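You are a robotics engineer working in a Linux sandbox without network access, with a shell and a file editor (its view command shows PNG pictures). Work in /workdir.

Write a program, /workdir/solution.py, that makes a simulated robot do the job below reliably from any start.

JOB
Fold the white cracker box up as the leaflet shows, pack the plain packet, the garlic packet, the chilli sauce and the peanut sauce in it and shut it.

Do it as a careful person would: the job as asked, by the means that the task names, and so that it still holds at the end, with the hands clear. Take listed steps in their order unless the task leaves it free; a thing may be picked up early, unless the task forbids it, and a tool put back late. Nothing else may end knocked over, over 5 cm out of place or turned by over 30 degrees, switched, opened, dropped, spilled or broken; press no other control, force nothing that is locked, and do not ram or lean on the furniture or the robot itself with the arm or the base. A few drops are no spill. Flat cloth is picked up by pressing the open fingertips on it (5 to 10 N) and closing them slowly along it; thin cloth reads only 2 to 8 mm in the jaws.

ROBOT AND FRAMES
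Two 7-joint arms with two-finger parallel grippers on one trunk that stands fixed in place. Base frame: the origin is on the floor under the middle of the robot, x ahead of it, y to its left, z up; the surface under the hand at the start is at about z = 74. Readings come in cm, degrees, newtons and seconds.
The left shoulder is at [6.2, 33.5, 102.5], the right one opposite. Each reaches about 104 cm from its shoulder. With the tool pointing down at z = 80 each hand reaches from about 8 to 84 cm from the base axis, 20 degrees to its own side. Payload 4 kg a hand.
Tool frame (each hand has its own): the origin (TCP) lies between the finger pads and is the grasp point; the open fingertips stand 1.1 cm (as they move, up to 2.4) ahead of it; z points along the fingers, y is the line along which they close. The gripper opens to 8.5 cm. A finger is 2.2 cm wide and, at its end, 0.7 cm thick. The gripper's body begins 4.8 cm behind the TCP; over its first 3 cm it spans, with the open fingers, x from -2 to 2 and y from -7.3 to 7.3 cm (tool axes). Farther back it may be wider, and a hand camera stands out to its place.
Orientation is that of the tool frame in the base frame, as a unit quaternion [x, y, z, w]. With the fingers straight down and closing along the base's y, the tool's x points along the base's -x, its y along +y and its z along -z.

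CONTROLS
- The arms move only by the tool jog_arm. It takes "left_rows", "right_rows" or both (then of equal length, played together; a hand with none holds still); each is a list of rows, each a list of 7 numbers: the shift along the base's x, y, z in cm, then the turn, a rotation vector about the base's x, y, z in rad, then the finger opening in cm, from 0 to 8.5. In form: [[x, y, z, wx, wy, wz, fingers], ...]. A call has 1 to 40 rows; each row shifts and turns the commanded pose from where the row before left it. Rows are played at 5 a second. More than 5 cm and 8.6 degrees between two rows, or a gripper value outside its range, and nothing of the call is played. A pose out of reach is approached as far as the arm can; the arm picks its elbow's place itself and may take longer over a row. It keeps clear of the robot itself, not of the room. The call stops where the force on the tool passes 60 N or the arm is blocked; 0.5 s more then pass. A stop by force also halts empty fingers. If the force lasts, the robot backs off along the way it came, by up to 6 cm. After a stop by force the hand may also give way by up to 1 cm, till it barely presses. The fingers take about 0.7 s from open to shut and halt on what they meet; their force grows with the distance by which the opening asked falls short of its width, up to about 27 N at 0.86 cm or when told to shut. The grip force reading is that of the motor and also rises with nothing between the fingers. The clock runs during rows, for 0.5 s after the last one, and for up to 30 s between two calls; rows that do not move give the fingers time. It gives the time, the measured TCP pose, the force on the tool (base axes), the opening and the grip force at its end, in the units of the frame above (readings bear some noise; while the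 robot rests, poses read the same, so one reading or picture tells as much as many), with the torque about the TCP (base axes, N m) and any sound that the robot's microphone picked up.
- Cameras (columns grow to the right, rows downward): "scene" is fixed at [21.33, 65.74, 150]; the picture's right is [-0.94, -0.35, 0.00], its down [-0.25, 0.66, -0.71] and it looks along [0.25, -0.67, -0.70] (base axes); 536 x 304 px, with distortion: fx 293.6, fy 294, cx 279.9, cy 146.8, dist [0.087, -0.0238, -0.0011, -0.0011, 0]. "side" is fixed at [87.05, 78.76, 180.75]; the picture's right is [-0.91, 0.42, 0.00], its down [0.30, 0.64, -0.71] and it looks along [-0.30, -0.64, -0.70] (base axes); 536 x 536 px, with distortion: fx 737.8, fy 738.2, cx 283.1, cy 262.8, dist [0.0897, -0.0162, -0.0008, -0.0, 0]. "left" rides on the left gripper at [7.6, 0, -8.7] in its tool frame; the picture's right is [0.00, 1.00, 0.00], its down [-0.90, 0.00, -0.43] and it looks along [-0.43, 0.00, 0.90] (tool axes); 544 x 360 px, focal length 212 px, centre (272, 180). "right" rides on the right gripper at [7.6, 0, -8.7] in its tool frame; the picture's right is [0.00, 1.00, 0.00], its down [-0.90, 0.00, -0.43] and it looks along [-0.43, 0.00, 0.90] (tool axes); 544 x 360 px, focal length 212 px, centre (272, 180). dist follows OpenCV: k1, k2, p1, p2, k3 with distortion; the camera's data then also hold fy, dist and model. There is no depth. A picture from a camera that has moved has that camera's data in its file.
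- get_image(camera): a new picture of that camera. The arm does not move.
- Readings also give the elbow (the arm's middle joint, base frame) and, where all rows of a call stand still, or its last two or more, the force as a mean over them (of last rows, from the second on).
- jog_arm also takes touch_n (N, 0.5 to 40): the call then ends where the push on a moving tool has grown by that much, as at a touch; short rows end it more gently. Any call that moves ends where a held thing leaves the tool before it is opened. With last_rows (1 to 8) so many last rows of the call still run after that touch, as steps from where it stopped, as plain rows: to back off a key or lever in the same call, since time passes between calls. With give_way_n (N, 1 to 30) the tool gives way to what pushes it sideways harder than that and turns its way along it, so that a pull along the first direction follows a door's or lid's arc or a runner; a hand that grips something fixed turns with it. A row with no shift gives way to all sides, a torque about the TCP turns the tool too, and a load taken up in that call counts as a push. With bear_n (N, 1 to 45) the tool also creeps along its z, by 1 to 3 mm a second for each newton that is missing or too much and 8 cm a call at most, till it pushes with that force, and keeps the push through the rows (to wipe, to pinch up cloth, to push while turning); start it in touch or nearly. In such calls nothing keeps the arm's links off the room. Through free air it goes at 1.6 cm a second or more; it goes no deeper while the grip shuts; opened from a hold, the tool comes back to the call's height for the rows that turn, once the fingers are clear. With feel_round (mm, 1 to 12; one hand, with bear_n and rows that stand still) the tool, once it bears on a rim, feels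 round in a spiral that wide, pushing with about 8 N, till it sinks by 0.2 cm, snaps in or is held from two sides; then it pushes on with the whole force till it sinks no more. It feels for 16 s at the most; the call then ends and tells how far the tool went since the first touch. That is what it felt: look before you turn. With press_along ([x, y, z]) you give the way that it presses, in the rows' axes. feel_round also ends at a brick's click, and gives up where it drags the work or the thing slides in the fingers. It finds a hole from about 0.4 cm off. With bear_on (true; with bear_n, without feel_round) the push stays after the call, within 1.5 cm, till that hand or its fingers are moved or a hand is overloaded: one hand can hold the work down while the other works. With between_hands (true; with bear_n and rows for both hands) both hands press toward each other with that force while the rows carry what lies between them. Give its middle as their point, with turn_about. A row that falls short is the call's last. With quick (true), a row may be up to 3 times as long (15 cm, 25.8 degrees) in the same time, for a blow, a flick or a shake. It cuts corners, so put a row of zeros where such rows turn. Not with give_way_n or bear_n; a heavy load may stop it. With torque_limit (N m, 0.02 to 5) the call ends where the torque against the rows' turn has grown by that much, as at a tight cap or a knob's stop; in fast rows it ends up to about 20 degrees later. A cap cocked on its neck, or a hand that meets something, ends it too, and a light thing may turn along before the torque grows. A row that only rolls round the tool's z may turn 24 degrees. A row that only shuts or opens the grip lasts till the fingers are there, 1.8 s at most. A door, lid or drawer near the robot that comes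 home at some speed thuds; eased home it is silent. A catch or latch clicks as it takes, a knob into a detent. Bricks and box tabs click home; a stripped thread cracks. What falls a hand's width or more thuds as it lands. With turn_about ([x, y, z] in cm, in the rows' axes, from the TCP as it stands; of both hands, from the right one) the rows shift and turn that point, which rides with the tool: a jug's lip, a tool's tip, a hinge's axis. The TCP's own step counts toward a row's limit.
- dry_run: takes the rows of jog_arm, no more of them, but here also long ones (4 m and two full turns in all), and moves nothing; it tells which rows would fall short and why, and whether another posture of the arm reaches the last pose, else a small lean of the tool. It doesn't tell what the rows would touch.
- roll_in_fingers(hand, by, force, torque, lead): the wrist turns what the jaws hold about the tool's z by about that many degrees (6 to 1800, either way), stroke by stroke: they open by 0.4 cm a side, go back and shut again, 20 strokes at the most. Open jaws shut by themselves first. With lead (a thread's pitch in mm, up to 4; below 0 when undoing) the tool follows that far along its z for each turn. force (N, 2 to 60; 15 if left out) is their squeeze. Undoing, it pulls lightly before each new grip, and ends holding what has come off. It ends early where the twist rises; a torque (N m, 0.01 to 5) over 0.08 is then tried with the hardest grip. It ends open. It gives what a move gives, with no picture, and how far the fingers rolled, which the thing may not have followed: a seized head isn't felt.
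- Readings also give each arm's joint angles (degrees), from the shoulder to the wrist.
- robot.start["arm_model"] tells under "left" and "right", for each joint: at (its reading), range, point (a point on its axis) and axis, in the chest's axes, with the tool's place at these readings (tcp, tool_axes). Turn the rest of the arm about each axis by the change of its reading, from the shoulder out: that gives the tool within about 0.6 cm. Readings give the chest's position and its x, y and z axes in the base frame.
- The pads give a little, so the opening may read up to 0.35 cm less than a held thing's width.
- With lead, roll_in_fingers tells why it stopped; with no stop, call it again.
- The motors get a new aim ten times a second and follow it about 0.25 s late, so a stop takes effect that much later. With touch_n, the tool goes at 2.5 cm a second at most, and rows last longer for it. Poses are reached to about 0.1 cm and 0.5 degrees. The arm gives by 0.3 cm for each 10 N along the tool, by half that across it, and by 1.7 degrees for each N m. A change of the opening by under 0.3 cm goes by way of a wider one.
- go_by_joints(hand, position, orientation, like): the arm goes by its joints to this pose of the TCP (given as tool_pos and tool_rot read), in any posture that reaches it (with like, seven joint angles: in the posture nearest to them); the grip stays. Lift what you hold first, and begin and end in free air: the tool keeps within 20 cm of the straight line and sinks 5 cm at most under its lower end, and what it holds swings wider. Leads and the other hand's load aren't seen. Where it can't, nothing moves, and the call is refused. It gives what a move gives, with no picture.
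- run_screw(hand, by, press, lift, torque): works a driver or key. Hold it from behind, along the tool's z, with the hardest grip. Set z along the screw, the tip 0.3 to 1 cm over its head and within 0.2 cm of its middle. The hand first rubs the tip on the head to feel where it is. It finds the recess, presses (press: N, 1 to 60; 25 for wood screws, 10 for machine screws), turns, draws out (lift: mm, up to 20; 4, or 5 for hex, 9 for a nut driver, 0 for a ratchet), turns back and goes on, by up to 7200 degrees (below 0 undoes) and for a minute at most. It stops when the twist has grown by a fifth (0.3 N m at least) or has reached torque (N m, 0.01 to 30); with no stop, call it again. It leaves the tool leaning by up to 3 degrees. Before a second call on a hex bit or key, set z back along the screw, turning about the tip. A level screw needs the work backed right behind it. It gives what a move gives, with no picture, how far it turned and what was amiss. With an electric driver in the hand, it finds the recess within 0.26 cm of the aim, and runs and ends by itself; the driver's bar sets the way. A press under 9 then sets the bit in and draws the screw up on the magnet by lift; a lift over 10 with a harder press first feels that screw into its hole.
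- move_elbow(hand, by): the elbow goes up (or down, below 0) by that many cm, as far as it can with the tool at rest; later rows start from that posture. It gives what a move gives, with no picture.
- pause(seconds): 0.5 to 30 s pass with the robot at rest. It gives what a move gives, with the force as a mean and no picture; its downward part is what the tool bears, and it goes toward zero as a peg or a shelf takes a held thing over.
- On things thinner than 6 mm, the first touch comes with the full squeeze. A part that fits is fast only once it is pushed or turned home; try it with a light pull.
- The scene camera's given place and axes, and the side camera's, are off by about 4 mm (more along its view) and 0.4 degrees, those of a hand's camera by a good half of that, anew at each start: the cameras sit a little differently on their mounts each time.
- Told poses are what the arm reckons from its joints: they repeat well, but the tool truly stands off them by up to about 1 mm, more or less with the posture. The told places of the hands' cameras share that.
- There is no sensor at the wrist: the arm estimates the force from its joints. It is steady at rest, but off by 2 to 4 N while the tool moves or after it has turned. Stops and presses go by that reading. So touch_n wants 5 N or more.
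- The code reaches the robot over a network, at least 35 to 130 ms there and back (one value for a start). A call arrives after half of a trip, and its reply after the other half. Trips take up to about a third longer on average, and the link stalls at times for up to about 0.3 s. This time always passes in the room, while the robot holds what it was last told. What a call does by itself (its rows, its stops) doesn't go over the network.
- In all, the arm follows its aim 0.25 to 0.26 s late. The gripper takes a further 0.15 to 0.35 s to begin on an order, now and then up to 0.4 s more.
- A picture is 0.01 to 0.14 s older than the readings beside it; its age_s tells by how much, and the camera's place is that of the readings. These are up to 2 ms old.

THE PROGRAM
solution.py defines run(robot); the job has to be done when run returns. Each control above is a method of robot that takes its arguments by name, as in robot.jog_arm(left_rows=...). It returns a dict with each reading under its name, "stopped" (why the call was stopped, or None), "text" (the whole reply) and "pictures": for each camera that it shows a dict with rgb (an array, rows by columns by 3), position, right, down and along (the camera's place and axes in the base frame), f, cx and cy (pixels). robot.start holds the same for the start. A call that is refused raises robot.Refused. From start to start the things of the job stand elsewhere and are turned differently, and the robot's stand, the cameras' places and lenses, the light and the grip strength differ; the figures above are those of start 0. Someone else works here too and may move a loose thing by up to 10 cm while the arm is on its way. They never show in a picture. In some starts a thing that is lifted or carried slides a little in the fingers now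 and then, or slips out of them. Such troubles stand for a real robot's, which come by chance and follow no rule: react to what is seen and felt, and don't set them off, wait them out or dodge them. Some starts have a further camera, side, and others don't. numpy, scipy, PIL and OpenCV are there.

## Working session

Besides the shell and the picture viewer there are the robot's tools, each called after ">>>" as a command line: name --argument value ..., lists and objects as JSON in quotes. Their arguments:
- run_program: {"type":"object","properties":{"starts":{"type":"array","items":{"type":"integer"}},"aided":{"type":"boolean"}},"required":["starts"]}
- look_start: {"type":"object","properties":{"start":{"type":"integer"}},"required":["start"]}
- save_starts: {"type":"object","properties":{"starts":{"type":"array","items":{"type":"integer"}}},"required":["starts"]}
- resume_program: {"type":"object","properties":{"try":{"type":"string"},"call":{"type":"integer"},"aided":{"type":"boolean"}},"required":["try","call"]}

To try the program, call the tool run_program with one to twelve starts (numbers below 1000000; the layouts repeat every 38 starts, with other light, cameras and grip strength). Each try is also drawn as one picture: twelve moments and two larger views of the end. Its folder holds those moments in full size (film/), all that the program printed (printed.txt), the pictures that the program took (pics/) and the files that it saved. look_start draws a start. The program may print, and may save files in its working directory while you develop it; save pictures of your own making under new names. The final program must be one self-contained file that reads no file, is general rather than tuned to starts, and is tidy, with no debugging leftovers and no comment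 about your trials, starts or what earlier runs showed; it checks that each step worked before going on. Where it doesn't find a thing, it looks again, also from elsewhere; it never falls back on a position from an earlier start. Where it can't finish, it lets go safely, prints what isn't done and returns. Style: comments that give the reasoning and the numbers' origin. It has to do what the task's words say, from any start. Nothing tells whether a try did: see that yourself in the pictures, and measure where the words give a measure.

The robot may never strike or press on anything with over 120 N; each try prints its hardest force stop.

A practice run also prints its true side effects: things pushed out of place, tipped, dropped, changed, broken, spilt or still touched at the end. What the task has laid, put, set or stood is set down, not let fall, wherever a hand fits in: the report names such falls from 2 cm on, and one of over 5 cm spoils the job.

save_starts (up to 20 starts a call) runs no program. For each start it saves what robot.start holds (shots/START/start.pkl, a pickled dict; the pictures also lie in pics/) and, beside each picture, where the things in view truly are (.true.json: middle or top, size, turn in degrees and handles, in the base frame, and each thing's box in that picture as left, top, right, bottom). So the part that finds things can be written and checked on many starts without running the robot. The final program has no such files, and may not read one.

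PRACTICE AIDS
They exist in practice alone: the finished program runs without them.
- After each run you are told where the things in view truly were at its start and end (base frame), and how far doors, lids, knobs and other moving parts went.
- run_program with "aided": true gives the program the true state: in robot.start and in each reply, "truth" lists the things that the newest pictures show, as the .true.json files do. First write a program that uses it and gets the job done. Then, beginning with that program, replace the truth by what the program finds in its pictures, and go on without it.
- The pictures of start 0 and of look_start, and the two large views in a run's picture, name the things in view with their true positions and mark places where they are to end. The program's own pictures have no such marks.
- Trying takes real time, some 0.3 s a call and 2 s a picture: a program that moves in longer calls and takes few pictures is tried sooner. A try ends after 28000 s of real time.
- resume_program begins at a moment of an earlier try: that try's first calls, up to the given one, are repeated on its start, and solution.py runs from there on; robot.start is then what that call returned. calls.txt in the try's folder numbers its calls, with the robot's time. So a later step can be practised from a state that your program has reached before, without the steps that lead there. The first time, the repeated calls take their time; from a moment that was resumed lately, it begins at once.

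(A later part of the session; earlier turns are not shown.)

```bash
cd /workdir && cat src/40_bench.py
```

```text
# ---------------------------------------------------------------------------------------
# Working on the box.
# ---------------------------------------------------------------------------------------

EASY_STRETCH = 68.0     # from the shoulder to the wrist's centre, of the 73 that an arm has
MOST_GIVE = 3.1         # an arm that is held some 3.5 off its aim counts as blocked
STIFFNESS = vec(14, 14, 20)     # N per cm by which the arm gives, as measured against the table


def upright(camera):
    return tool(DOWN, camera)


class Bench:
    """The arms and what is known of the box, with the moves that all steps share.

    As a rule the right hand works at the box's front and packs, and the left one works at the
    lid. A `remote` box lies so far to the left that the right hand reaches only its nearest end.
    Then the left hand does most of the work, and turns the box to have it on its own side.
    """

    def __init__(self, robot):
        self.arms, self.table = Arms(robot), Table()
        self.frame, self.angles = None, {}
        self.springy = set()    # creases whose angles are measured anew at every look
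        self.remote = False
        self.fore, self.aft, self.packer = 'right', 'left', 'right'
        self.holding = None
        self.attempt = 0        # how often the present step has failed
        self.goods = {}         # name: (x, y, heading) where it was last seen on the table
        self.taken_at = None    # where the thing in the fingers was picked up
        self.fallen = {}        # name: the point on the table near which it was lost in a mishap

    def at(self, point, rot, opening=0.0, offset=(0, 0, 0), frame=None):
        """The pose that puts the fingertips, plus an offset in tool axes, at a point."""
        frame = frame or self.frame
        rot = frame.rot * rot
        return Pose(frame.world(point) - rot.apply(offset + UP * tips_ahead(opening)), rot, opening)

    def side(self, hand):
        """The sign of y on which a hand stays."""
        return 1 if hand == self.aft else -1

    def leaning(self, hand, angle, point=None):
        """The hand leans back to its own side, camera first, and so leaves room for the other.
        To reach a far point it leans more, and towards its shoulder."""
        chain, own = self.arms.chain[hand], EY * self.side(hand)
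        home = unit(self.frame.local(chain.shoulder) * (1, 1, 0))
        for share in np.linspace(0, 1, 6):
            c, s = cs(angle + 8 * share)
            rot = tool(-s * unit(own + share * (home - own)) - c * UP, own)
            if point is None or chain.stretch(self.at(point, rot)) < EASY_STRETCH + 1:
                break
        return rot

    def tip(self, hand):
        return self.frame.local(self.arms.pose(hand).tips())

    def press(self, hand, force, direction, *path, **options):
        self.arms.press(hand, force, self.frame.rot.apply(direction), *path, **options)

    def leave(self, hand, by, **options):
        self.arms.leave(hand, self.frame.rot.apply(by), **options)

    def station(self, hand, point, rot, opening=0.0, then=(), frame=None):
        """Go to a place high over the table, or as near to it as the arm easily gets."""
        arms, goal = self.arms, self.at(point, rot, opening, frame=frame)
        other, side = OTHER[hand], self.side(hand)
        y = self.frame.local(goal.position)[1]
        crowded = side * (y - self.tip(other)[1]) < 17
        stretched_across = self.remote and other == self.fore == 'right'
        if (crowded or stretched_across) and other != self.holding:
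            self.park(other, 21 - side * y)
        inward = unit((arms.chain[hand].shoulder - goal.position) * (1, 1, 0))
        while arms.chain[hand].stretch(goal) > EASY_STRETCH:
            goal = goal.moved(inward)
        wrist = goal.position - goal.rot.apply(UP) * WRIST_LENGTH
        goal = goal.moved(arms.wall.rot.apply(EY) * max(0, 19 - arms.wall.local(wrist)[1]))
        arms.travel(hand, goal, then)

    def park(self, hand, aside=0.0):
        """Move a hand out of the way: to its own side of the box, or back from a remote one."""
        arms, side, aim = self.arms, self.side(hand), self.arms.aim[hand]
        camera = aim.rot.apply(EX)
        if self.remote and hand == 'right':
            x, y, _ = arms.chain[hand].shoulder + 50 * arms.wall.rot.apply(unit((1, 0.2, 0)))
            if np.linalg.norm(aim.position[:2] - (x, y)) > 8:
                arms.travel(hand, Pose((x, y, TABLE_Z + 24), upright(camera), aim.opening))
        else:
            self.station(hand, (-3, side * max(aside, 18 + 2 * side), 22),
                         upright(self.frame.rot.inv().apply(camera)), aim.opening)

    def fit(self, view):
        """Update the box's pose from a view; search for it if it is not where it was."""
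        # A short reach keeps the fit off a neighbouring edge, a long one follows a small shift.
        frame, angles, matched, seen = max(
            (fit_box([view], self.frame, self.angles, self.springy, reaches=reaches)
             for reaches in ((12, 6, 3, 3), (4, 3, 3))), key=lambda fit: fit[2])
        if matched < 0.6 * seen:
            rough, _ = search_box(view, self.frame, self.angles, np.arange(-30, 31, 3.0), 13)
            # With the lid's end out of sight, the search may be some way off along the box.
            other = max((fit_box([view], Frame(*rough.world(EY * along)[:2], rough.yaw),
                                 self.angles, self.springy, reaches=(16, 10, 6, 3, 3))
                         for along in (0, -2.5, 2.5)), key=lambda fit: fit[2] - 0.4 * fit[3])
            if other[2] > matched + 10 and other[2] * seen > 1.2 * matched * other[3]:
                frame, angles, matched, seen = other
        # The other hand and its shadow may hide much of the rim; 30 samples are 20 of its length.
        good = matched >= max(30, 0.35 * seen)
        if good:
            self.frame, self.angles = frame, angles
        return good

    def look(self, hand, *creases):
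        """Find the box, from elsewhere if need be, and measure the creases just worked on."""
        home = self.arms.aim[hand]
        for shift in ((0, 0, 0), (-4, 4 * self.side(hand), 6), (-8, 0, 12)):
            if any(shift):
                self.arms.jog(hand, home.moved(self.frame.rot.apply(shift)))
            view = self.arms.view(hand)
            if self.fit(view):
                break
        else:
            raise Trouble('the box is not to be seen')
        for name in creases:
            self.angles[name] = crease_angle(view, self.frame, self.angles, self.table.wood(), name)
            self.springy.add(name)
        if creases:
            self.fit(view)
        return view

    def survey(self):
        """Find the blank and the table, and set the hand cameras' mounts right."""
        arms = self.arms
        views = [arms.as_view(*item) for item in arms.robot.start['pictures'].items()]
        for _ in range(3):
            finds = [search_box(view, Frame(45, 0, 0), {}, np.arange(-90, 90, 3.0), 100)
                     for view in views]
            self.frame, score = max(finds, key=lambda found: found[1])
            if score > 0.45:
                break
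            for hand in HANDS:
                arms.jog(hand, arms.aim[hand].moved((2, 5 * self.side(hand) + 3, 4)))
            views = [arms.view(camera) for camera in arms.robot.start['pictures']]
        else:
            raise Trouble('the blank is not to be seen')
        self.map_table(views)
        square = Frame(*self.frame.origin[:2], self.table.frame.yaw)
        # Leaning by 30 gains about 15 of reach over the easy 68.
        self.remote = arms.chain['right'].stretch(self.at((0, 0, 0), upright(EX))) > 82
        if self.remote:
            self.packer = 'left'
        else:
            # The right hand starts close to the wall, where a change of posture would swing it.
            self.station('left', (-3, 22, 30), upright(-EX), 8.5, frame=square)
            arms.jog('right', Pose((42, -20, TABLE_Z + 30), arms.aim['right'].rot, 8.5))
        # Seen with the camera on two different sides, a mount's error and the blank's pose
        # can be told apart.
        views = []
        from_afar = [self.leaning('right', 30, (0, 0, 0))]
        for hand, y, rots in (('left', 8, map(upright, (-EY, -EX))),
                              ('right', -3, from_afar if self.remote else map(upright, (-EY, EX)))):
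            for rot in rots:
                self.station(hand, (-1, y, 29), rot, 8.5, frame=square)
                views.append(arms.view(hand))
            if hand == 'left':
                self.map_table(views)
                # The racks begin some 8 beyond the lid. Only from right above do the tops of
                # their posts show where the posts stand.
                end = self.table.frame.local(self.frame.world(EY * FLAP_Y))[1] + 8
                self.station(hand, (19, end, 29), upright(-EX), 8.5, frame=self.table.frame)
                racks = arms.view(hand)
        if not self.fit(views[-1]):
            self.look('right')
        # Were the blank moved meanwhile, the earlier views would not show it at its place.
        same = [view for view in views + [racks]
                if np.abs(fit_box([view], self.frame, {})[0].pose - self.frame.pose).max() < 1.2]
        self.frame = fit_box(same, self.frame, {}, calibrate=True)[0]
        self.table.add(racks, self.frame, over_racks=True)
        self.map_table(views[2:] + [arms.view('scene')])
        self.map_table(self.seek(PACKETS + CUPS))

    def map_table(self, views):
        for view in views:
            self.table.add(view, self.frame)
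        self.table.find_borders(self.frame)
        self.arms.wall = self.table.frame

    def goods_in(self, view, around, span, base=0.0):
        return find_goods(view, self.table.colour[view.hand], around, span, base)

    def seek(self, names):
        """Look over the table's right part from one place after another till all are seen."""
        hand, views, missing = self.packer, [], set(names)
        # The camera looks 25 back at the fingers; with these leaning ahead it sees farther out.
        for x, y, lean in ((22, 22, 10), (38, 22, 24), (14, 22, 0), (34, 42, 24), (16, 50, 10)):
            self.station(hand, (x, y, 29), turn(-EY, lean) * upright(EX), 8.5,
                         frame=self.table.frame)
            views.append(self.arms.view(hand))
            found = self.goods_in(views[-1], self.arms.pose(hand).position, 34)
            self.goods.update((name, found[name]) for name in missing & set(found))
            missing -= set(found)
            if not missing:
                break
        return views

    def hold(self, hand, x, y, against=(0, 0, 0)):
        """Pin the card with one fingertip and look with the other hand.

        Friction is about 0.3 on either face, so it takes 42 N, braced against the push, to bear
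        the 21 N that lift an edge.
        """
        side = self.side(hand)
        for _ in range(3):
            rot = self.leaning(hand, 30, (x, y, 1))
            self.release()
            if np.linalg.norm(self.tip(hand) - (x, y, 3)) > 5:
                self.station(hand, (x - 1, y + 9 * side, 18), rot,
                             then=[self.at((x, y, 1), rot)])
                self.look(hand)
            self.pin(hand, 42 * DOWN + 9.5 * np.asarray(against),
                     self.at((x, y + 2 * side, 5.5), rot), self.at((x, y, 1.25), rot))
            self.look(OTHER[hand])
            if np.linalg.norm(self.tip(hand) - (x, y, 0.85)) < 2:
                return
        raise Trouble('the box does not stay under the holding finger')

    def pin(self, hand, push, *path):
        """Go down a path that ends 0.4 above the card, and lean on it by the arm's own spring.
        Unlike a regulated push, that also holds sideways."""
        arms, push = self.arms, self.frame.rot.apply(push)
        arms.jog(hand, *path, still=2)
        self.holding, idle = hand, arms.force(hand)
        shift = 0.4 * DOWN + 0.6 * push / STIFFNESS
        for _ in range(5):
            arms.jog(hand, arms.aim[hand].moved(shift), step=0.4, still=2)
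            borne = idle - arms.force(hand)
            # A stretched arm is so soft that it has to make do with a share of the force.
            spare = MOST_GIVE - np.linalg.norm(arms.pose(hand).position - arms.aim[hand].position)
            share = min(1, (borne[2] - spare * STIFFNESS[2]) / push[2])
            lack = share * push - borne
            shift = lack / STIFFNESS
            if np.linalg.norm(lack) < 2.5:
                break
        if abs(lack[2]) > 8 or share < 0.5:
            raise Trouble('the box could not be held down')

    def release(self):
        if self.holding:
            self.arms.jog(self.holding, self.arms.aim[self.holding].moved(UP * 5))
            self.holding = None

    def let_go(self):
        """Open the fingers just clear of what they carry, and draw them off it."""
        arms, pose = self.arms, self.arms.pose(self.packer)
        arms.carrying = None
        arms.jog(self.packer, arms.aim[self.packer].moved(opening=pose.opening + 0.9), still=4)
        arms.leave(self.packer, pose.rot.apply(DOWN) * 7)

    def give_up_load(self):
        """Set a carried thing down where the hand is, or note where it has slipped out."""
        arms, hand = self.arms, self.packer
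        place = self.fallen[arms.carrying] = arms.pose(hand).position * (1, 1, 0)
        if arms.holds(hand):
            arms.jog(hand, arms.aim[hand].moved(DOWN * (self.tip(hand)[2] - 1)),
                     step=0.5, touch_n=6)
        else:
            # A loss is told some 0.7 s late, and in that time the hand goes on by up to 9.
            back = self.taken_at * (1, 1, 0) - place
            self.fallen[arms.carrying] = place + back * 6 / max(6, np.linalg.norm(back))
        self.let_go()

    def back_off(self):
        """After a mishap: set down what is carried, let go and lift both hands clear."""
        arms = self.arms
        for hand in sorted(HANDS, key=lambda hand: hand == self.holding):
            try:
                if hand == self.holding:
                    self.release()
                arms.sync(hand)
                if hand == self.packer and arms.carrying:
                    self.give_up_load()
                elif arms.holds(hand):
                    arms.jog(hand, arms.aim[hand].moved(
                        opening=min(8.5, arms.pose(hand).opening + 1.2)), still=3)
                rise = 16 - self.tip(hand)[2]
                if rise > 0:
                    back = arms.aim[hand].moved(arms.aim[hand].rot.apply(DOWN) * min(rise, 4))
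                    arms.jog(hand, back, back.moved(UP * max(0, rise - 4)))
                arms.sync(hand)
            except Trouble:
                pass    # the other hand is still to be freed
        self.holding = None

    def best_place(self, spots, reaches, borne, heading, from_wall=0.0):
        """The pose for the box, at about a heading, that leaves room at the spots (x, y, room)
        where fingers will go, has the wrists' places (hand, x, y) neither too far from the
        shoulder nor too near, and keeps the points `borne` (x, y) on the table."""
        room = self.table.room([outline(*item) for item in self.goods.items()])
        table = self.table.frame
        rim = self.frame.local(rim_points(card_faces(self.frame, self.angles))[0, ::3])
        spots, (hands, *targets) = np.array(spots, float), zip(*reaches)
        shoulders = np.array([self.arms.chain[hand].shoulder[:2] for hand in hands])
        shifts = np.stack(np.meshgrid(*[np.arange(-16, 16.1)] * 2), -1).reshape(-1, 1, 2)

        def places(points, yaw, share=1.0):
            rot = turn(UP, self.frame.yaw + share * (yaw - self.frame.yaw)).as_matrix()[:2, :2]
            return self.frame.origin[:2] + share * shifts + points[:, :2] @ rot.T

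        def on_table(points):
            return (points - table.origin[:2]) @ table.rot.as_matrix()[:2, :2]

        def lack(have, want):
            return (np.clip(want - have, 0, None) ** 2).sum(1)
        best, least = None, np.inf
        for yaw in [self.frame.yaw, *(heading + np.arange(-20, 21, 4))]:
            support = on_table(places(np.array(borne), yaw))[..., 0]
            shares = np.linspace(0, 1, max(4, int(abs(yaw - self.frame.yaw) / 12)))[1:]
            reach = np.linalg.norm(places(np.array(targets).T, yaw) - shoulders, axis=2)
            cost = (sum(lack(room(places(rim, yaw, share)).min(1)[:, None], 1.0) * 20
                        for share in shares)
                    + 2 * lack(room(places(spots, yaw)), spots[:, 2]) + 2 * lack(support, 1.5)
                    + lack(-reach, -64) / 15 + 5 * lack(-reach, -70)
                    + lack(reach, 33) / 10 + 5 * lack(reach, 28)
                    + lack(on_table(places(np.zeros((1, 2)), yaw))[..., 1], from_wall) / 10
                    + ((yaw - heading) / 10) ** 2 + np.linalg.norm(shifts[:, 0], axis=1) / 10)
            if yaw == self.frame.yaw:
                cost[len(cost) // 2] -= 1.5     # staying saves a grip
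            if cost.min() < least:
                best = Frame(*(self.frame.origin[:2] + shifts[cost.argmin(), 0]), yaw)
                least = cost.min()
        return best

    def drag(self, hand, spot, camera, goal):
        """Slide the box to a pose by one of its walls, or as near to it as it comes."""
        arms, rot = self.arms, upright(camera)
        lookout = vec(spot[0] / 2, spot[1] / 2, 22)
        for _ in range(3):
            if (np.abs(goal.pose - self.frame.pose) < (1.5, 1.5, 3)).all():
                return
            self.release()
            self.park(OTHER[hand])
            self.station(hand, lookout, rot, then=[self.at(spot, rot, frame=f)
                                                   for f in (self.frame, goal)])
            self.look(hand)
            arms.jog(hand, self.at(spot + UP * 6, rot, 3.5), self.at(spot, rot, 3.5))
            arms.jog(hand, self.at(spot, rot), still=3)
            way = [Frame(*pose) for pose in np.linspace(self.frame.pose, goal.pose, 6)[1:]]
            try:
                arms.jog(hand, *(self.at(spot + UP * 0.1, rot, frame=f) for f in way),
                         step=1.2, swing=3)
            except Trouble:
                pass    # the look below tells how far the box came
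            self.frame = goal
            arms.jog(hand, arms.aim[hand].moved(opening=3.5), still=3)
            arms.jog(hand, arms.aim[hand].moved(UP * 7), self.at(lookout, rot))
            self.look(hand)
```

```bash
cd /workdir && cat src/50_fold.py
```

```text
# ---------------------------------------------------------------------------------------
# Folding, in the leaflet's order. Fingertip paths follow from the panels' measures above
# and the finger's size; forces lie a little over those that the creases are felt to bear.
# ---------------------------------------------------------------------------------------

SPRING_BACK = 0.6   # a crease comes to rest at this share of the angle it was held at for 5 s
BENT_BACK = -42.0   # rest angle of an ear that met the floor while its side was folded over
NEAR_EDGE = (-9.6, -8), (-9.6, 8), (-8, 26)     # of the box's floor and lid


class Folder(Bench):
    """Whatever is to stand up is first folded far over, and then left to spring back."""

    def lift_edge(self, hand, crease, outward, length, rot, force):
        """Raise a flat panel: a fingertip pushes on its edge, so that it stands up like a strut."""
        arms, start = self.arms, crease + outward * (length + FINGER_HALF + 0.7)
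        arms.jog(hand, self.at(start + UP * 9, rot), self.at(start + UP * 0.6, rot))
        arms.jog(hand, self.at(start - UP * 0.05, rot), step=0.4)
        self.press(hand, force + self.attempt, -outward, still=5)
        foot = self.tip(hand) - outward * length
        arc = [foot + length * (outward * c + UP * s)
               for c, s in map(cs, range(3, 43, 3))]
        self.press(hand, force + self.attempt, -outward, *(self.at(point, rot) for point in arc))
        self.leave(hand, outward * 4.2 + UP)

    def fold_over(self, hand, crease, outward, length, rot, to, radius, force):
        """Go under a raised panel, push it over and keep it there, by a force if one is given."""
        arms = self.arms

        def against_edge(angle):
            c, s = cs(angle)
            return (crease + outward * (length * c + CARD / 2 * s + FINGER_HALF)
                    + UP * np.interp(angle, (40, 88), (0.6, radius)))

        def on_back(angle):
            c, s = cs(angle)
            return (crease + outward * (radius * c + CARD / 2 * s + FINGER_HALF)
                    + UP * (radius * s + CARD / 2 * (1 - c)))
        first = against_edge(0) + outward * 0.4
        path = [first + UP * min(8, self.tip(hand)[2] - first[2]), first,
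                *map(against_edge, np.arange(25, 91, 9)), *map(on_back, np.linspace(100, to, 8))]
        arms.jog(hand, *(self.at(point, rot) for point in path))
        if force:
            c, s = cs(to)
            self.press(hand, force, UP * c - outward * s, still=28)
        else:
            arms.wait(6)
        self.leave(hand, UP * 2.5 + outward * 0.6)
        arms.jog(hand, self.at(self.tip(hand) + UP * 2 + outward * 1.5, rot),
                 self.at(crease + outward * 2 + UP * 7, rot))

    def stand_up(self, name, hand, hold_at, lift_y, fold_y, length, lift, to, radius, force):
        """Fold a side, a wing or the flap with one hand, while the other one holds."""
        crease, outward = PANELS[name][1:3]
        rot, side = upright(-np.abs(outward)), self.side(hand)
        lift_at, fold_at = crease + EY * lift_y, crease + EY * fold_y
        lookout = vec(lift_at[0] / 4, side * max(side * hold_at[1] + 8, side * lift_at[1] - 3), 20)
        self.release()
        self.station(hand, lookout, rot, then=[self.at(lift_at + outward * 7, rot),
                                               self.at(fold_at - outward * 3, rot)])
        self.hold(OTHER[hand], *hold_at, outward)
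        if self.attempt:
            self.look(hand, name)
        if self.angles.get(name, 0) < 25:
            self.lift_edge(hand, lift_at, outward, length, rot, lift)
        self.fold_over(hand, fold_at, outward, length, rot, to, radius, force)
        ears = [other for other in PANELS if PANELS[other][0] == name]
        expected = {name: SPRING_BACK * to, **dict.fromkeys(ears, BENT_BACK)}
        self.angles.update(expected)
        self.station(hand, lookout, rot)
        self.look(hand, name)
        if self.angles[name] < 0.72 * expected[name]:
            self.angles.update(dict.fromkeys(ears, 0.0))
            raise Trouble('the panel does not stand up')

    def fold_side(self, first):
        """Whichever side can be folded where the blank lies comes first."""
        s = FAR if first == self.remote else NEAR
        x = -7 if first and self.remote else 0
        self.stand_up(('side', s), 'left', (x, -2), lift_y=0, fold_y=4, length=SIDE_LEN, lift=21,
                      to=160, radius=3.8, force=25)

    def fold_wing(self, s):
        hold_y, lift_y, fold_y = (26.5, 22.5, 17.5) if self.remote else (15, 19, 24.5)
        self.stand_up(('wing', s), 'left', (0, hold_y), lift_y, fold_y, length=WING_LEN, lift=21,
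                      to=167, radius=3.2, force=12)
        # Seen from above, a change of this angle looks just like a shift of the box.
        self.angles['wing', s] = SPRING_BACK * 167
        self.springy.remove(('wing', s))

    def fold_flap(self):
        """The flap must rest a little short of square: its spring is what keeps the lid shut."""
        self.stand_up('flap', self.aft, (0, 14.5), lift_y=0, fold_y=0, length=FLAP_LEN, lift=23,
                      to=146, radius=3.2, force=None)

    def turn_remote(self, by, spots, reaches, borne):
        """Turn a remote box, by its far side, to a heading off that of the right arm."""
        x, y, _ = self.frame.origin - self.arms.chain['right'].shoulder
        goal = self.best_place(spots, reaches + [('left', SIDE_X, 3)], borne,
                               np.degrees(np.arctan2(y, x)) + by)
        self.drag('left', vec(SIDE_X, 3, 2), -EY, goal)

    def place_for_walls(self):
        """The first side is the handle to bring the other one and the ears within easy reach."""
        if self.remote:
            spots = [(-16.5, 0, 3), (-16.5, 4, 3), (-16.3, 10, 2.2), (16.3, 10, 2.2)]
            reaches = [('left', x, y) for x, y, _ in spots] + [('right', -3, -19)]
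            return self.turn_remote(-95, spots, reaches, [(-9.6, -3), (9.6, -3)])
        spots = [(16.5, 0, 3), (16.5, 4, 3), (0, -20.5, 2.5), (21, -10, 1.5)]
        spots += [(s * 16.3, y, 2.2) for s in (NEAR, FAR) for y in (-10, 10)]
        reaches = [('left', 17, 0), ('left', 16.5, 10), ('left', -16.5, 10), ('left', 0, 19),
                   ('right', 16.5, -10), ('right', -16.5, -10), ('right', 0, -27)]
        goal = self.best_place(spots, reaches, NEAR_EDGE, self.table.frame.yaw, from_wall=51)
        self.drag('left', vec(-SIDE_X, 3, 2), -EY, goal)

    def place_for_front(self):
        """A remote box is turned with its lid to the right arm, and the hands change parts."""
        if self.remote:
            spots = [(-16.3, -10, 2.2), (16.3, -10, 2.2), (0, -20.5, 2.5), (0, -27, 0)]
            reaches = [('left', x, y) for x, y, _ in spots] + [('right', 0, 20)]
            self.turn_remote(75, spots, reaches, [(-9.6, 8), (9.6, 8)])
            self.fore, self.aft = 'left', 'right'

    def place_for_lid(self):
        """The box slides into the room that its front has left, away from the racks."""
        spots = [(s * 15.5, y, 3) for s in (NEAR, FAR) for y in (19, 24.5)]
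        spots += [(x, 39, 3) for x in (-7, 0, 7)] + [(0, -11, 2)]
        reaches = [('left', 16, 19), ('left', -16, 21)]
        if self.remote:
            return self.turn_remote(80, spots, reaches + [('right', 0, 31)], [(0, 27)])
        spots += [(s * 9, y, 3.5) for s in (NEAR, FAR) for y in (-8, 0)]
        goal = self.best_place(spots, reaches + [('left', -9, 34), ('right', 6, 4)], NEAR_EDGE,
                               self.table.frame.yaw, from_wall=44)
        self.drag('right', vec(0, -7.8, 2), EX, goal)

    def place_for_packing(self):
        """A remote box is turned back, with its front to the right arm."""
        if self.remote:
            self.fore, self.aft = 'right', 'left'
            spots = [(x, y, 3.5) for x in (-9, 0, 9) for y in (-11, 0, 21, 31)]
            reaches = [('left', -9, 21), ('left', -3, -3), ('left', 0, 34), ('right', 0, -14)]
            self.turn_remote(-70, spots, reaches, [(-4, -8.2), (4, -8.2)])

    def fold_ear(self, end, s):
        """Sweep an ear round its upright crease, 3.6 from it and low, where the side is stiff.

        The front ears go only so far that they still lie against the front wall afterwards.
        """
        name = end + ' ear', s
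        hand, to = (self.aft, 155) if end == 'back' else (self.fore, 145)
        arms, outward, endward = self.arms, EX * s, EY * self.side(hand)
        rot = upright(-EX * self.side(hand))
        crease = outward * SIDE_X + endward * EAR_Y
        lookout = endward * (9 - self.attempt) + outward * (3 + self.attempt) + UP * 20

        def on_back(angle):
            # The ear's tip would scrape on the card and catch in a slot in the floor, so the
            # finger rises all the while and, by friction, takes it up.
            c, s = cs(angle)
            along, inner = endward * c - outward * s, -endward * s - outward * c
            clear = CARD / 2 + np.abs(inner) @ (FINGER_HALF, 0.9, 0)
            height = np.interp(angle, (10, 112, 140), (0.8, 2.9, 1.3))
            return crease + 3.6 * along - clear * inner + height * UP
        if s == NEAR or self.attempt:
            self.release()
            self.station(hand, lookout, rot,
                         then=[self.at(endward * 10 + EX * x, rot) for x in (-16, 16)])
            self.hold(OTHER[hand], 0, -3 * self.side(hand))
        # Folding the side over has bent the ear outwards, so the finger starts far out.
        first, last = crease + outward * 6.6 + endward * 2.2 + UP, on_back(to)
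        arms.jog(hand, self.at(first + UP * 7.8, rot), self.at(first, rot))
        # A free ear pushes back with 2 to 5 N.
        if arms.jog(hand, *(self.at(on_back(angle), rot) for angle in np.linspace(-30, to, 12)),
                    touch_n=16):
            self.angles[name] = 45.0
            raise Trouble('the ear has caught on something')
        arms.wait(4.5)
        arms.jog(hand, self.at(last - outward * 1.5 + UP, rot),
                 self.at(last - outward * 2 + UP * 7.5, rot))
        self.angles[name] = SPRING_BACK * to
        self.station(hand, lookout, rot)
        if (ear_angle(self.look(hand), self.frame, self.angles, name) or 0) < 65:
            raise Trouble('the ear is not in')

    def lift_front(self, rot):
        """Lift the front by its edge, so that the outer one of its two top creases gives.

        That crease has to give first, or the inner wall would later come down on the ears. It
        bears only a little more than the inner one, and only while the push is light and flat:
        so the finger takes hold with 17 N, and its path lets that sink to 10 as the edge rises.
        """
        arms, inward = self.arms, self.frame.rot.apply(EY)
        start = EY * (TABS_Y - FINGER_HALF - 0.7)
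        arms.jog(self.fore, self.at(start + UP * 9, rot), self.at(start + UP * 0.6, rot))
        # The tip presses on the table: unless it is as low as the card's lower face, it rides off.
        arms.jog(self.fore, self.at(start - UP * 0.25, rot), step=0.4, still=2)
        idle, shift = arms.force(self.fore), 1.3
        for _ in range(3):
            arms.jog(self.fore, arms.aim[self.fore].moved(inward * shift), step=0.4, still=2)
            lack = 17 + (arms.force(self.fore) - idle) @ inward
            shift = min(lack / STIFFNESS[1], 1.0)
            if abs(lack) < 1.5:
                break
        foot = arms.aim[self.fore]
        path = (0, 1.2), (0.1, 2.2), (0.22, 3.2), (0.5, 4.2), (1.2, 4.9), (2, 5.2)
        arms.jog(self.fore, *(foot.moved(inward * y + UP * z) for y, z in path), step=0.35, still=5)

    def raise_front(self):
        """With the edge still on it, the finger slides under the front and takes it upright."""
        rot = upright(EY)

        def under(y, z, lean):
            return self.at((0, y, z), turn(EX, lean) * rot, offset=EX * FINGER_HALF)
        self.station(self.fore, (0, -12, 20), upright(EX))
        self.hold(self.aft, 0, 3, -EY)
        self.station(self.fore, (0, -14, 18), rot, then=[under(-19, 1, 0), under(-15, 1, 20)])
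        self.lift_front(rot)
        path = [under(-14.9, 4.2, 8), under(-14.4, 3.7, 18)]
        for angle in (38, 46, 54, 62, 70, 80, 90, 98):
            (c, s), radius = cs(angle), np.interp(angle, (40, 60), (7.2, 7.8))
            path.append(under(FRONT_Y - radius * c, CARD / 2 + radius * s,
                              np.interp(angle, (40, 90), (20, 0))))
        self.arms.jog(self.fore, *path, under(-12, 8.5, 0), under(-16, 10, 0))
        self.angles.update(front=38, top=20)
        self.station(self.fore, (0, -19, 19), upright(EX),
                     then=[self.finger(-17, 5), self.finger(-4, 5, 32), self.finger(-5, 1)])
        self.look(self.fore, 'front')
        if self.angles['front'] < 22:
            self.angles['top'] = 0
            raise Trouble('the front wall did not come up')

    def finger(self, y, z, lean=0.0, opening=0.0, back=0.0, x=0.0):
        """The hand across the front wall, with the inner finger's pad or back at a point."""
        return self.at((x, y, z), turn(EX, lean) * upright(EX), opening, -EY * (opening / 2 + back))

    def tip_front(self):
        """Push the front upright and on, till the inner wall lies level under the fingertips."""
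        finger = self.finger
        arc = [(FRONT_Y - 7.8 * c, CARD / 2 + 7.8 * s)
               for c, s in map(cs, (45, 55, 65, 75, 85, 95, 102))]
        self.arms.jog(self.fore, *(finger(y, z, back=FINGER_BACK) for y, z in (
            (-19, 11), (-17, 5.6), *arc, (-5.5, 7.6), (-4.5, 7.0), (-3.8, 6.3), (-3.5, 5.7))))
        # The inner finger stays on the inner wall. The other one has to be out beyond the front
        # wall, however late the gripper is, before the hand leans and takes it down.
        self.arms.jog(self.fore, *(finger(-4.2, 5.8, 0, gap / 2) for gap in range(1, 12)), still=3)
        self.arms.jog(self.fore, finger(-4.2, 5.7, 8, 5.6), finger(-4.1, 5.6, 16, 5.6),
                      finger(-4, 5.4, 24, 5.4))

    def catch_front(self):
        """A front that has sprung back is bent like a hook: the open hand goes round it."""
        def behind_wall(y, z, lean):
            return self.finger(*(vec(y, z) + 8.5 * vec(*cs(lean))), lean, 8.5)
        self.arms.jog(self.fore, behind_wall(-12.8, 11, 10), still=4)
        self.arms.jog(self.fore, behind_wall(-12.8, 2.2, 10), behind_wall(-8.5, 2.6, 10),
                      behind_wall(-8.3, 3.4, 30), step=1.0)
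        self.arms.jog(self.fore, self.finger(-3.6, 6.3, 32, 5.6), step=0.4, still=3)

    def roll_front(self):
        """Tip the inner wall down over the ears, between both pads."""
        def pinching(angle):
            (c, s), radius = cs(angle), np.interp(angle, (40, 90), (3.3, 2.9))
            inner = vec(-7.3 + radius * c + CARD / 2 * s, 4.9 - radius * s + CARD / 2 * c)
            span = inner - (-8.0, min(2.3, inner[1]))
            return self.finger(*inner, np.degrees(np.arctan2(span[1], span[0])), np.hypot(*span))
        self.arms.jog(self.fore, self.finger(-4, 5.1, 32, 5.1), still=1)
        for angles in ((8, 16, 24), (32, 40, 48), (56, 64, 72)):
            self.arms.jog(self.fore, *map(pinching, angles))

    def seat_front(self, x):
        """Only a pinch close to the floor brings the tabs over their slots; a push sinks them."""
        arms, finger, rot = self.arms, self.finger, upright(EX)
        # The call does not end at the wide point. To make up a small lack, the gripper would swing
        # 1.3 wider there, and the inner wall could spring up between the pads like a strut.
        arms.jog(self.fore, *(finger(-5, z, 0, 3.3, x=x) for z in (1.8, 1.2, 0.7, 0.6, 0.55)),
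                 finger(-6.2, 0.55, 0, 2.1, x=x), still=2)
        # The tabs scrape over the floor till the creases have crept; a pull upwards eases them.
        for y, z in zip([-7.7] * 5 + [-8, -8.3, -8.3], [0.5, 0.5, 0.6, 0.75] + [0.9] * 4):
            if 3.8 * CARD < arms.pose(self.fore).opening < 3.4:
                arms.jog(self.fore, finger(y, z, x=x), still=6)
        # Front wall and inner wall, with the ears' room between them, are 3 to 4 cards thick.
        layers = arms.pose(self.fore).opening / CARD
        loose = min(layers * CARD + 2.2, 8.5)
        arms.jog(self.fore, arms.aim[self.fore].moved(opening=loose), still=3)
        arms.jog(self.fore, arms.aim[self.fore].moved(UP * 8.5))
        if layers < 2:
            self.angles.update(top=20, inner=0)
            raise Trouble('the fingers missed the inner wall')
        if layers > 5:
            raise Trouble('the inner wall has jammed')
        arms.jog(self.fore, self.at((x, -7.7, 8), rot), self.at((x, -7.7, 5.8), rot), still=3)
        self.press(self.fore, 30, DOWN, still=10)
        self.leave(self.fore, UP * 4)

    def lock_front(self):
        """Roll the front wall over the ears till both its tabs have clicked into the floor."""
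        arms = self.arms
        if self.attempt:
            self.station(self.fore, (0, -19, 19), upright(EX))
            self.hold(self.aft, 0, 3)
        else:
            arms.heard = ''
        if 'click' not in arms.heard:
            if self.angles.get('inner'):
                self.catch_front()
            else:
                self.tip_front()
            self.angles.update(front=50, top=56, inner=45)  # should it spring back
            self.roll_front()
            self.seat_front(0)
        if 'click' in arms.heard:
            self.angles.update(front=90.0, top=90.0, inner=90.0)
        for x in (-TAB_X, TAB_X):
            if arms.heard.count('click') == 1:
                arms.jog(self.fore, *(self.finger(-4.5, z, 0, 5, x=x) for z in (8, 3)))
                self.seat_front(x)
        if arms.heard.count('click') < 2:
            raise Trouble('the tabs did not click into their slots')
        locked = ['front', 'top', 'inner'] + [(name, s) for s in (NEAR, FAR)
                                              for name in ('side', 'front ear')]
        self.angles.update(dict.fromkeys(locked, 90.0))
        self.springy -= set(locked)
        self.release()

    def raise_lid(self):
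        """Bring the back wall up, with the lid, by the near wing; the front wall is held down."""
        arms, rot = self.arms, self.leaning('right', 28)

        def grip(angle, opening):
            # The pads keep the wing's inward lean. The wrist cannot follow the whole swing, so
            # the wing turns a little between them.
            along = turn(EX, angle) * turn(EY, 9) * turn(EX, -0.3 * angle - 24) * upright(-EY)
            return self.at((-8.75, *lid_point(angle, 0, 7.5, 2.9)), along, opening, DOWN)
        self.release()
        self.station('left', (-4, 24, 18), turn(EX, -24) * upright(-EY),
                     then=[grip(0, 0), grip(70, 0)])
        self.station('right', (2, -12, 18), rot)
        self.look('right')
        self.pin('right', 30 * DOWN,
                 self.at((3, -7.9, WALL_TOP + 0.4), rot, offset=EX * FINGER_HALF))
        self.look('left')
        first = self.angles.get('back', 0)
        arms.jog('left', grip(first, 2.5).moved(UP * 6), grip(first, 2.5))
        arms.jog('left', grip(first, 0), still=3)
        arms.jog('left', *(grip(angle, 0) for angle in np.linspace(first, 70, 13)[1:]))
        arms.wait(5)
        arms.jog('left', grip(70, 2.5), still=3)
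        arms.jog('left', arms.aim['left'].moved(arms.aim['left'].rot.apply(DOWN) * 5 + UP * 3))
        self.angles['back'] = 24     # where the wall, with the lid on it, comes to rest
        self.release()
        self.station('left', (-2, 16, 28), upright(-EY))
        self.look('left', 'back')
        if self.angles['back'] < 15:
            raise Trouble('the back wall did not come up')

    def shut(self):
        """The left fingers push the lid up from behind and then down from above."""
        arms, rot, guide = self.arms, self.leaning('left', 25), self.leaning('right', 8)
        back = self.angles['back']

        def pushing(angle):
            return self.at((0, *lid_point(angle, 0, 12.5, -CARD / 2)), rot,
                           offset=-EX * FINGER_HALF)

        def closing(angle):
            return self.at((0, *lid_point(90, angle, 10, -CARD / 2)), rot,
                           offset=EX * np.interp(angle, (60, 70), (-FINGER_HALF, FINGER_HALF)))
        self.station('left', (-2, 27, 26), rot, then=[pushing(30), closing(90)])
        self.station('right', (0, -10, 22), guide)
        self.look('right')
        # The finger that holds the front wall down stands 0.6 proud of its inner face, twice
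        # what the box's place may be off, so that the flap slides down it into the box.
        self.pin('right', 25 * DOWN,
                 self.at((0, -6.75, WALL_TOP + 0.65), guide, offset=-EX * FINGER_HALF))
        end = vec(0, *lid_point(back - 5, 0, FLAP_Y - LID_Y))
        arms.jog('left', self.at(end + (0, 3, 6), rot), self.at(end + (0, 2.5, -1.5), rot),
                 *map(pushing, np.linspace(back - 10, 90, 9)))
        for angles in ((8, 16, 24, 32, 40, 48, 56), (60, 64, 68, 72, 76, 80)):
            arms.jog('left', *map(closing, angles))
        self.holding = None
        self.leave('right', UP * 2.5 - EY * 0.5)
        self.leave('right', UP * 3 - EY * 6)
        arms.jog('left', *map(closing, (83, 86, 88, 90, 92)))
        self.press('left', 20, DOWN, still=5)
        arms.wait(8)
        # Only the flap's friction holds the lid: let go at once, it would fly up by some degrees.
        self.leave('left', UP * 3.4, step=0.2)
        self.angles.update(back=88, lid=92)
        self.springy -= {'back', 'flap'}
        self.park('left')
        # Only from the side does a gaping lid stand out against the table.
        self.station('right', (-13, -4, 18), upright(-EY))
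        arms.wait(5)
        self.look('right', 'lid')
        if self.angles['lid'] < 85:     # a gap of over 1.5 at the front
            raise Trouble('the lid has sprung open')
```

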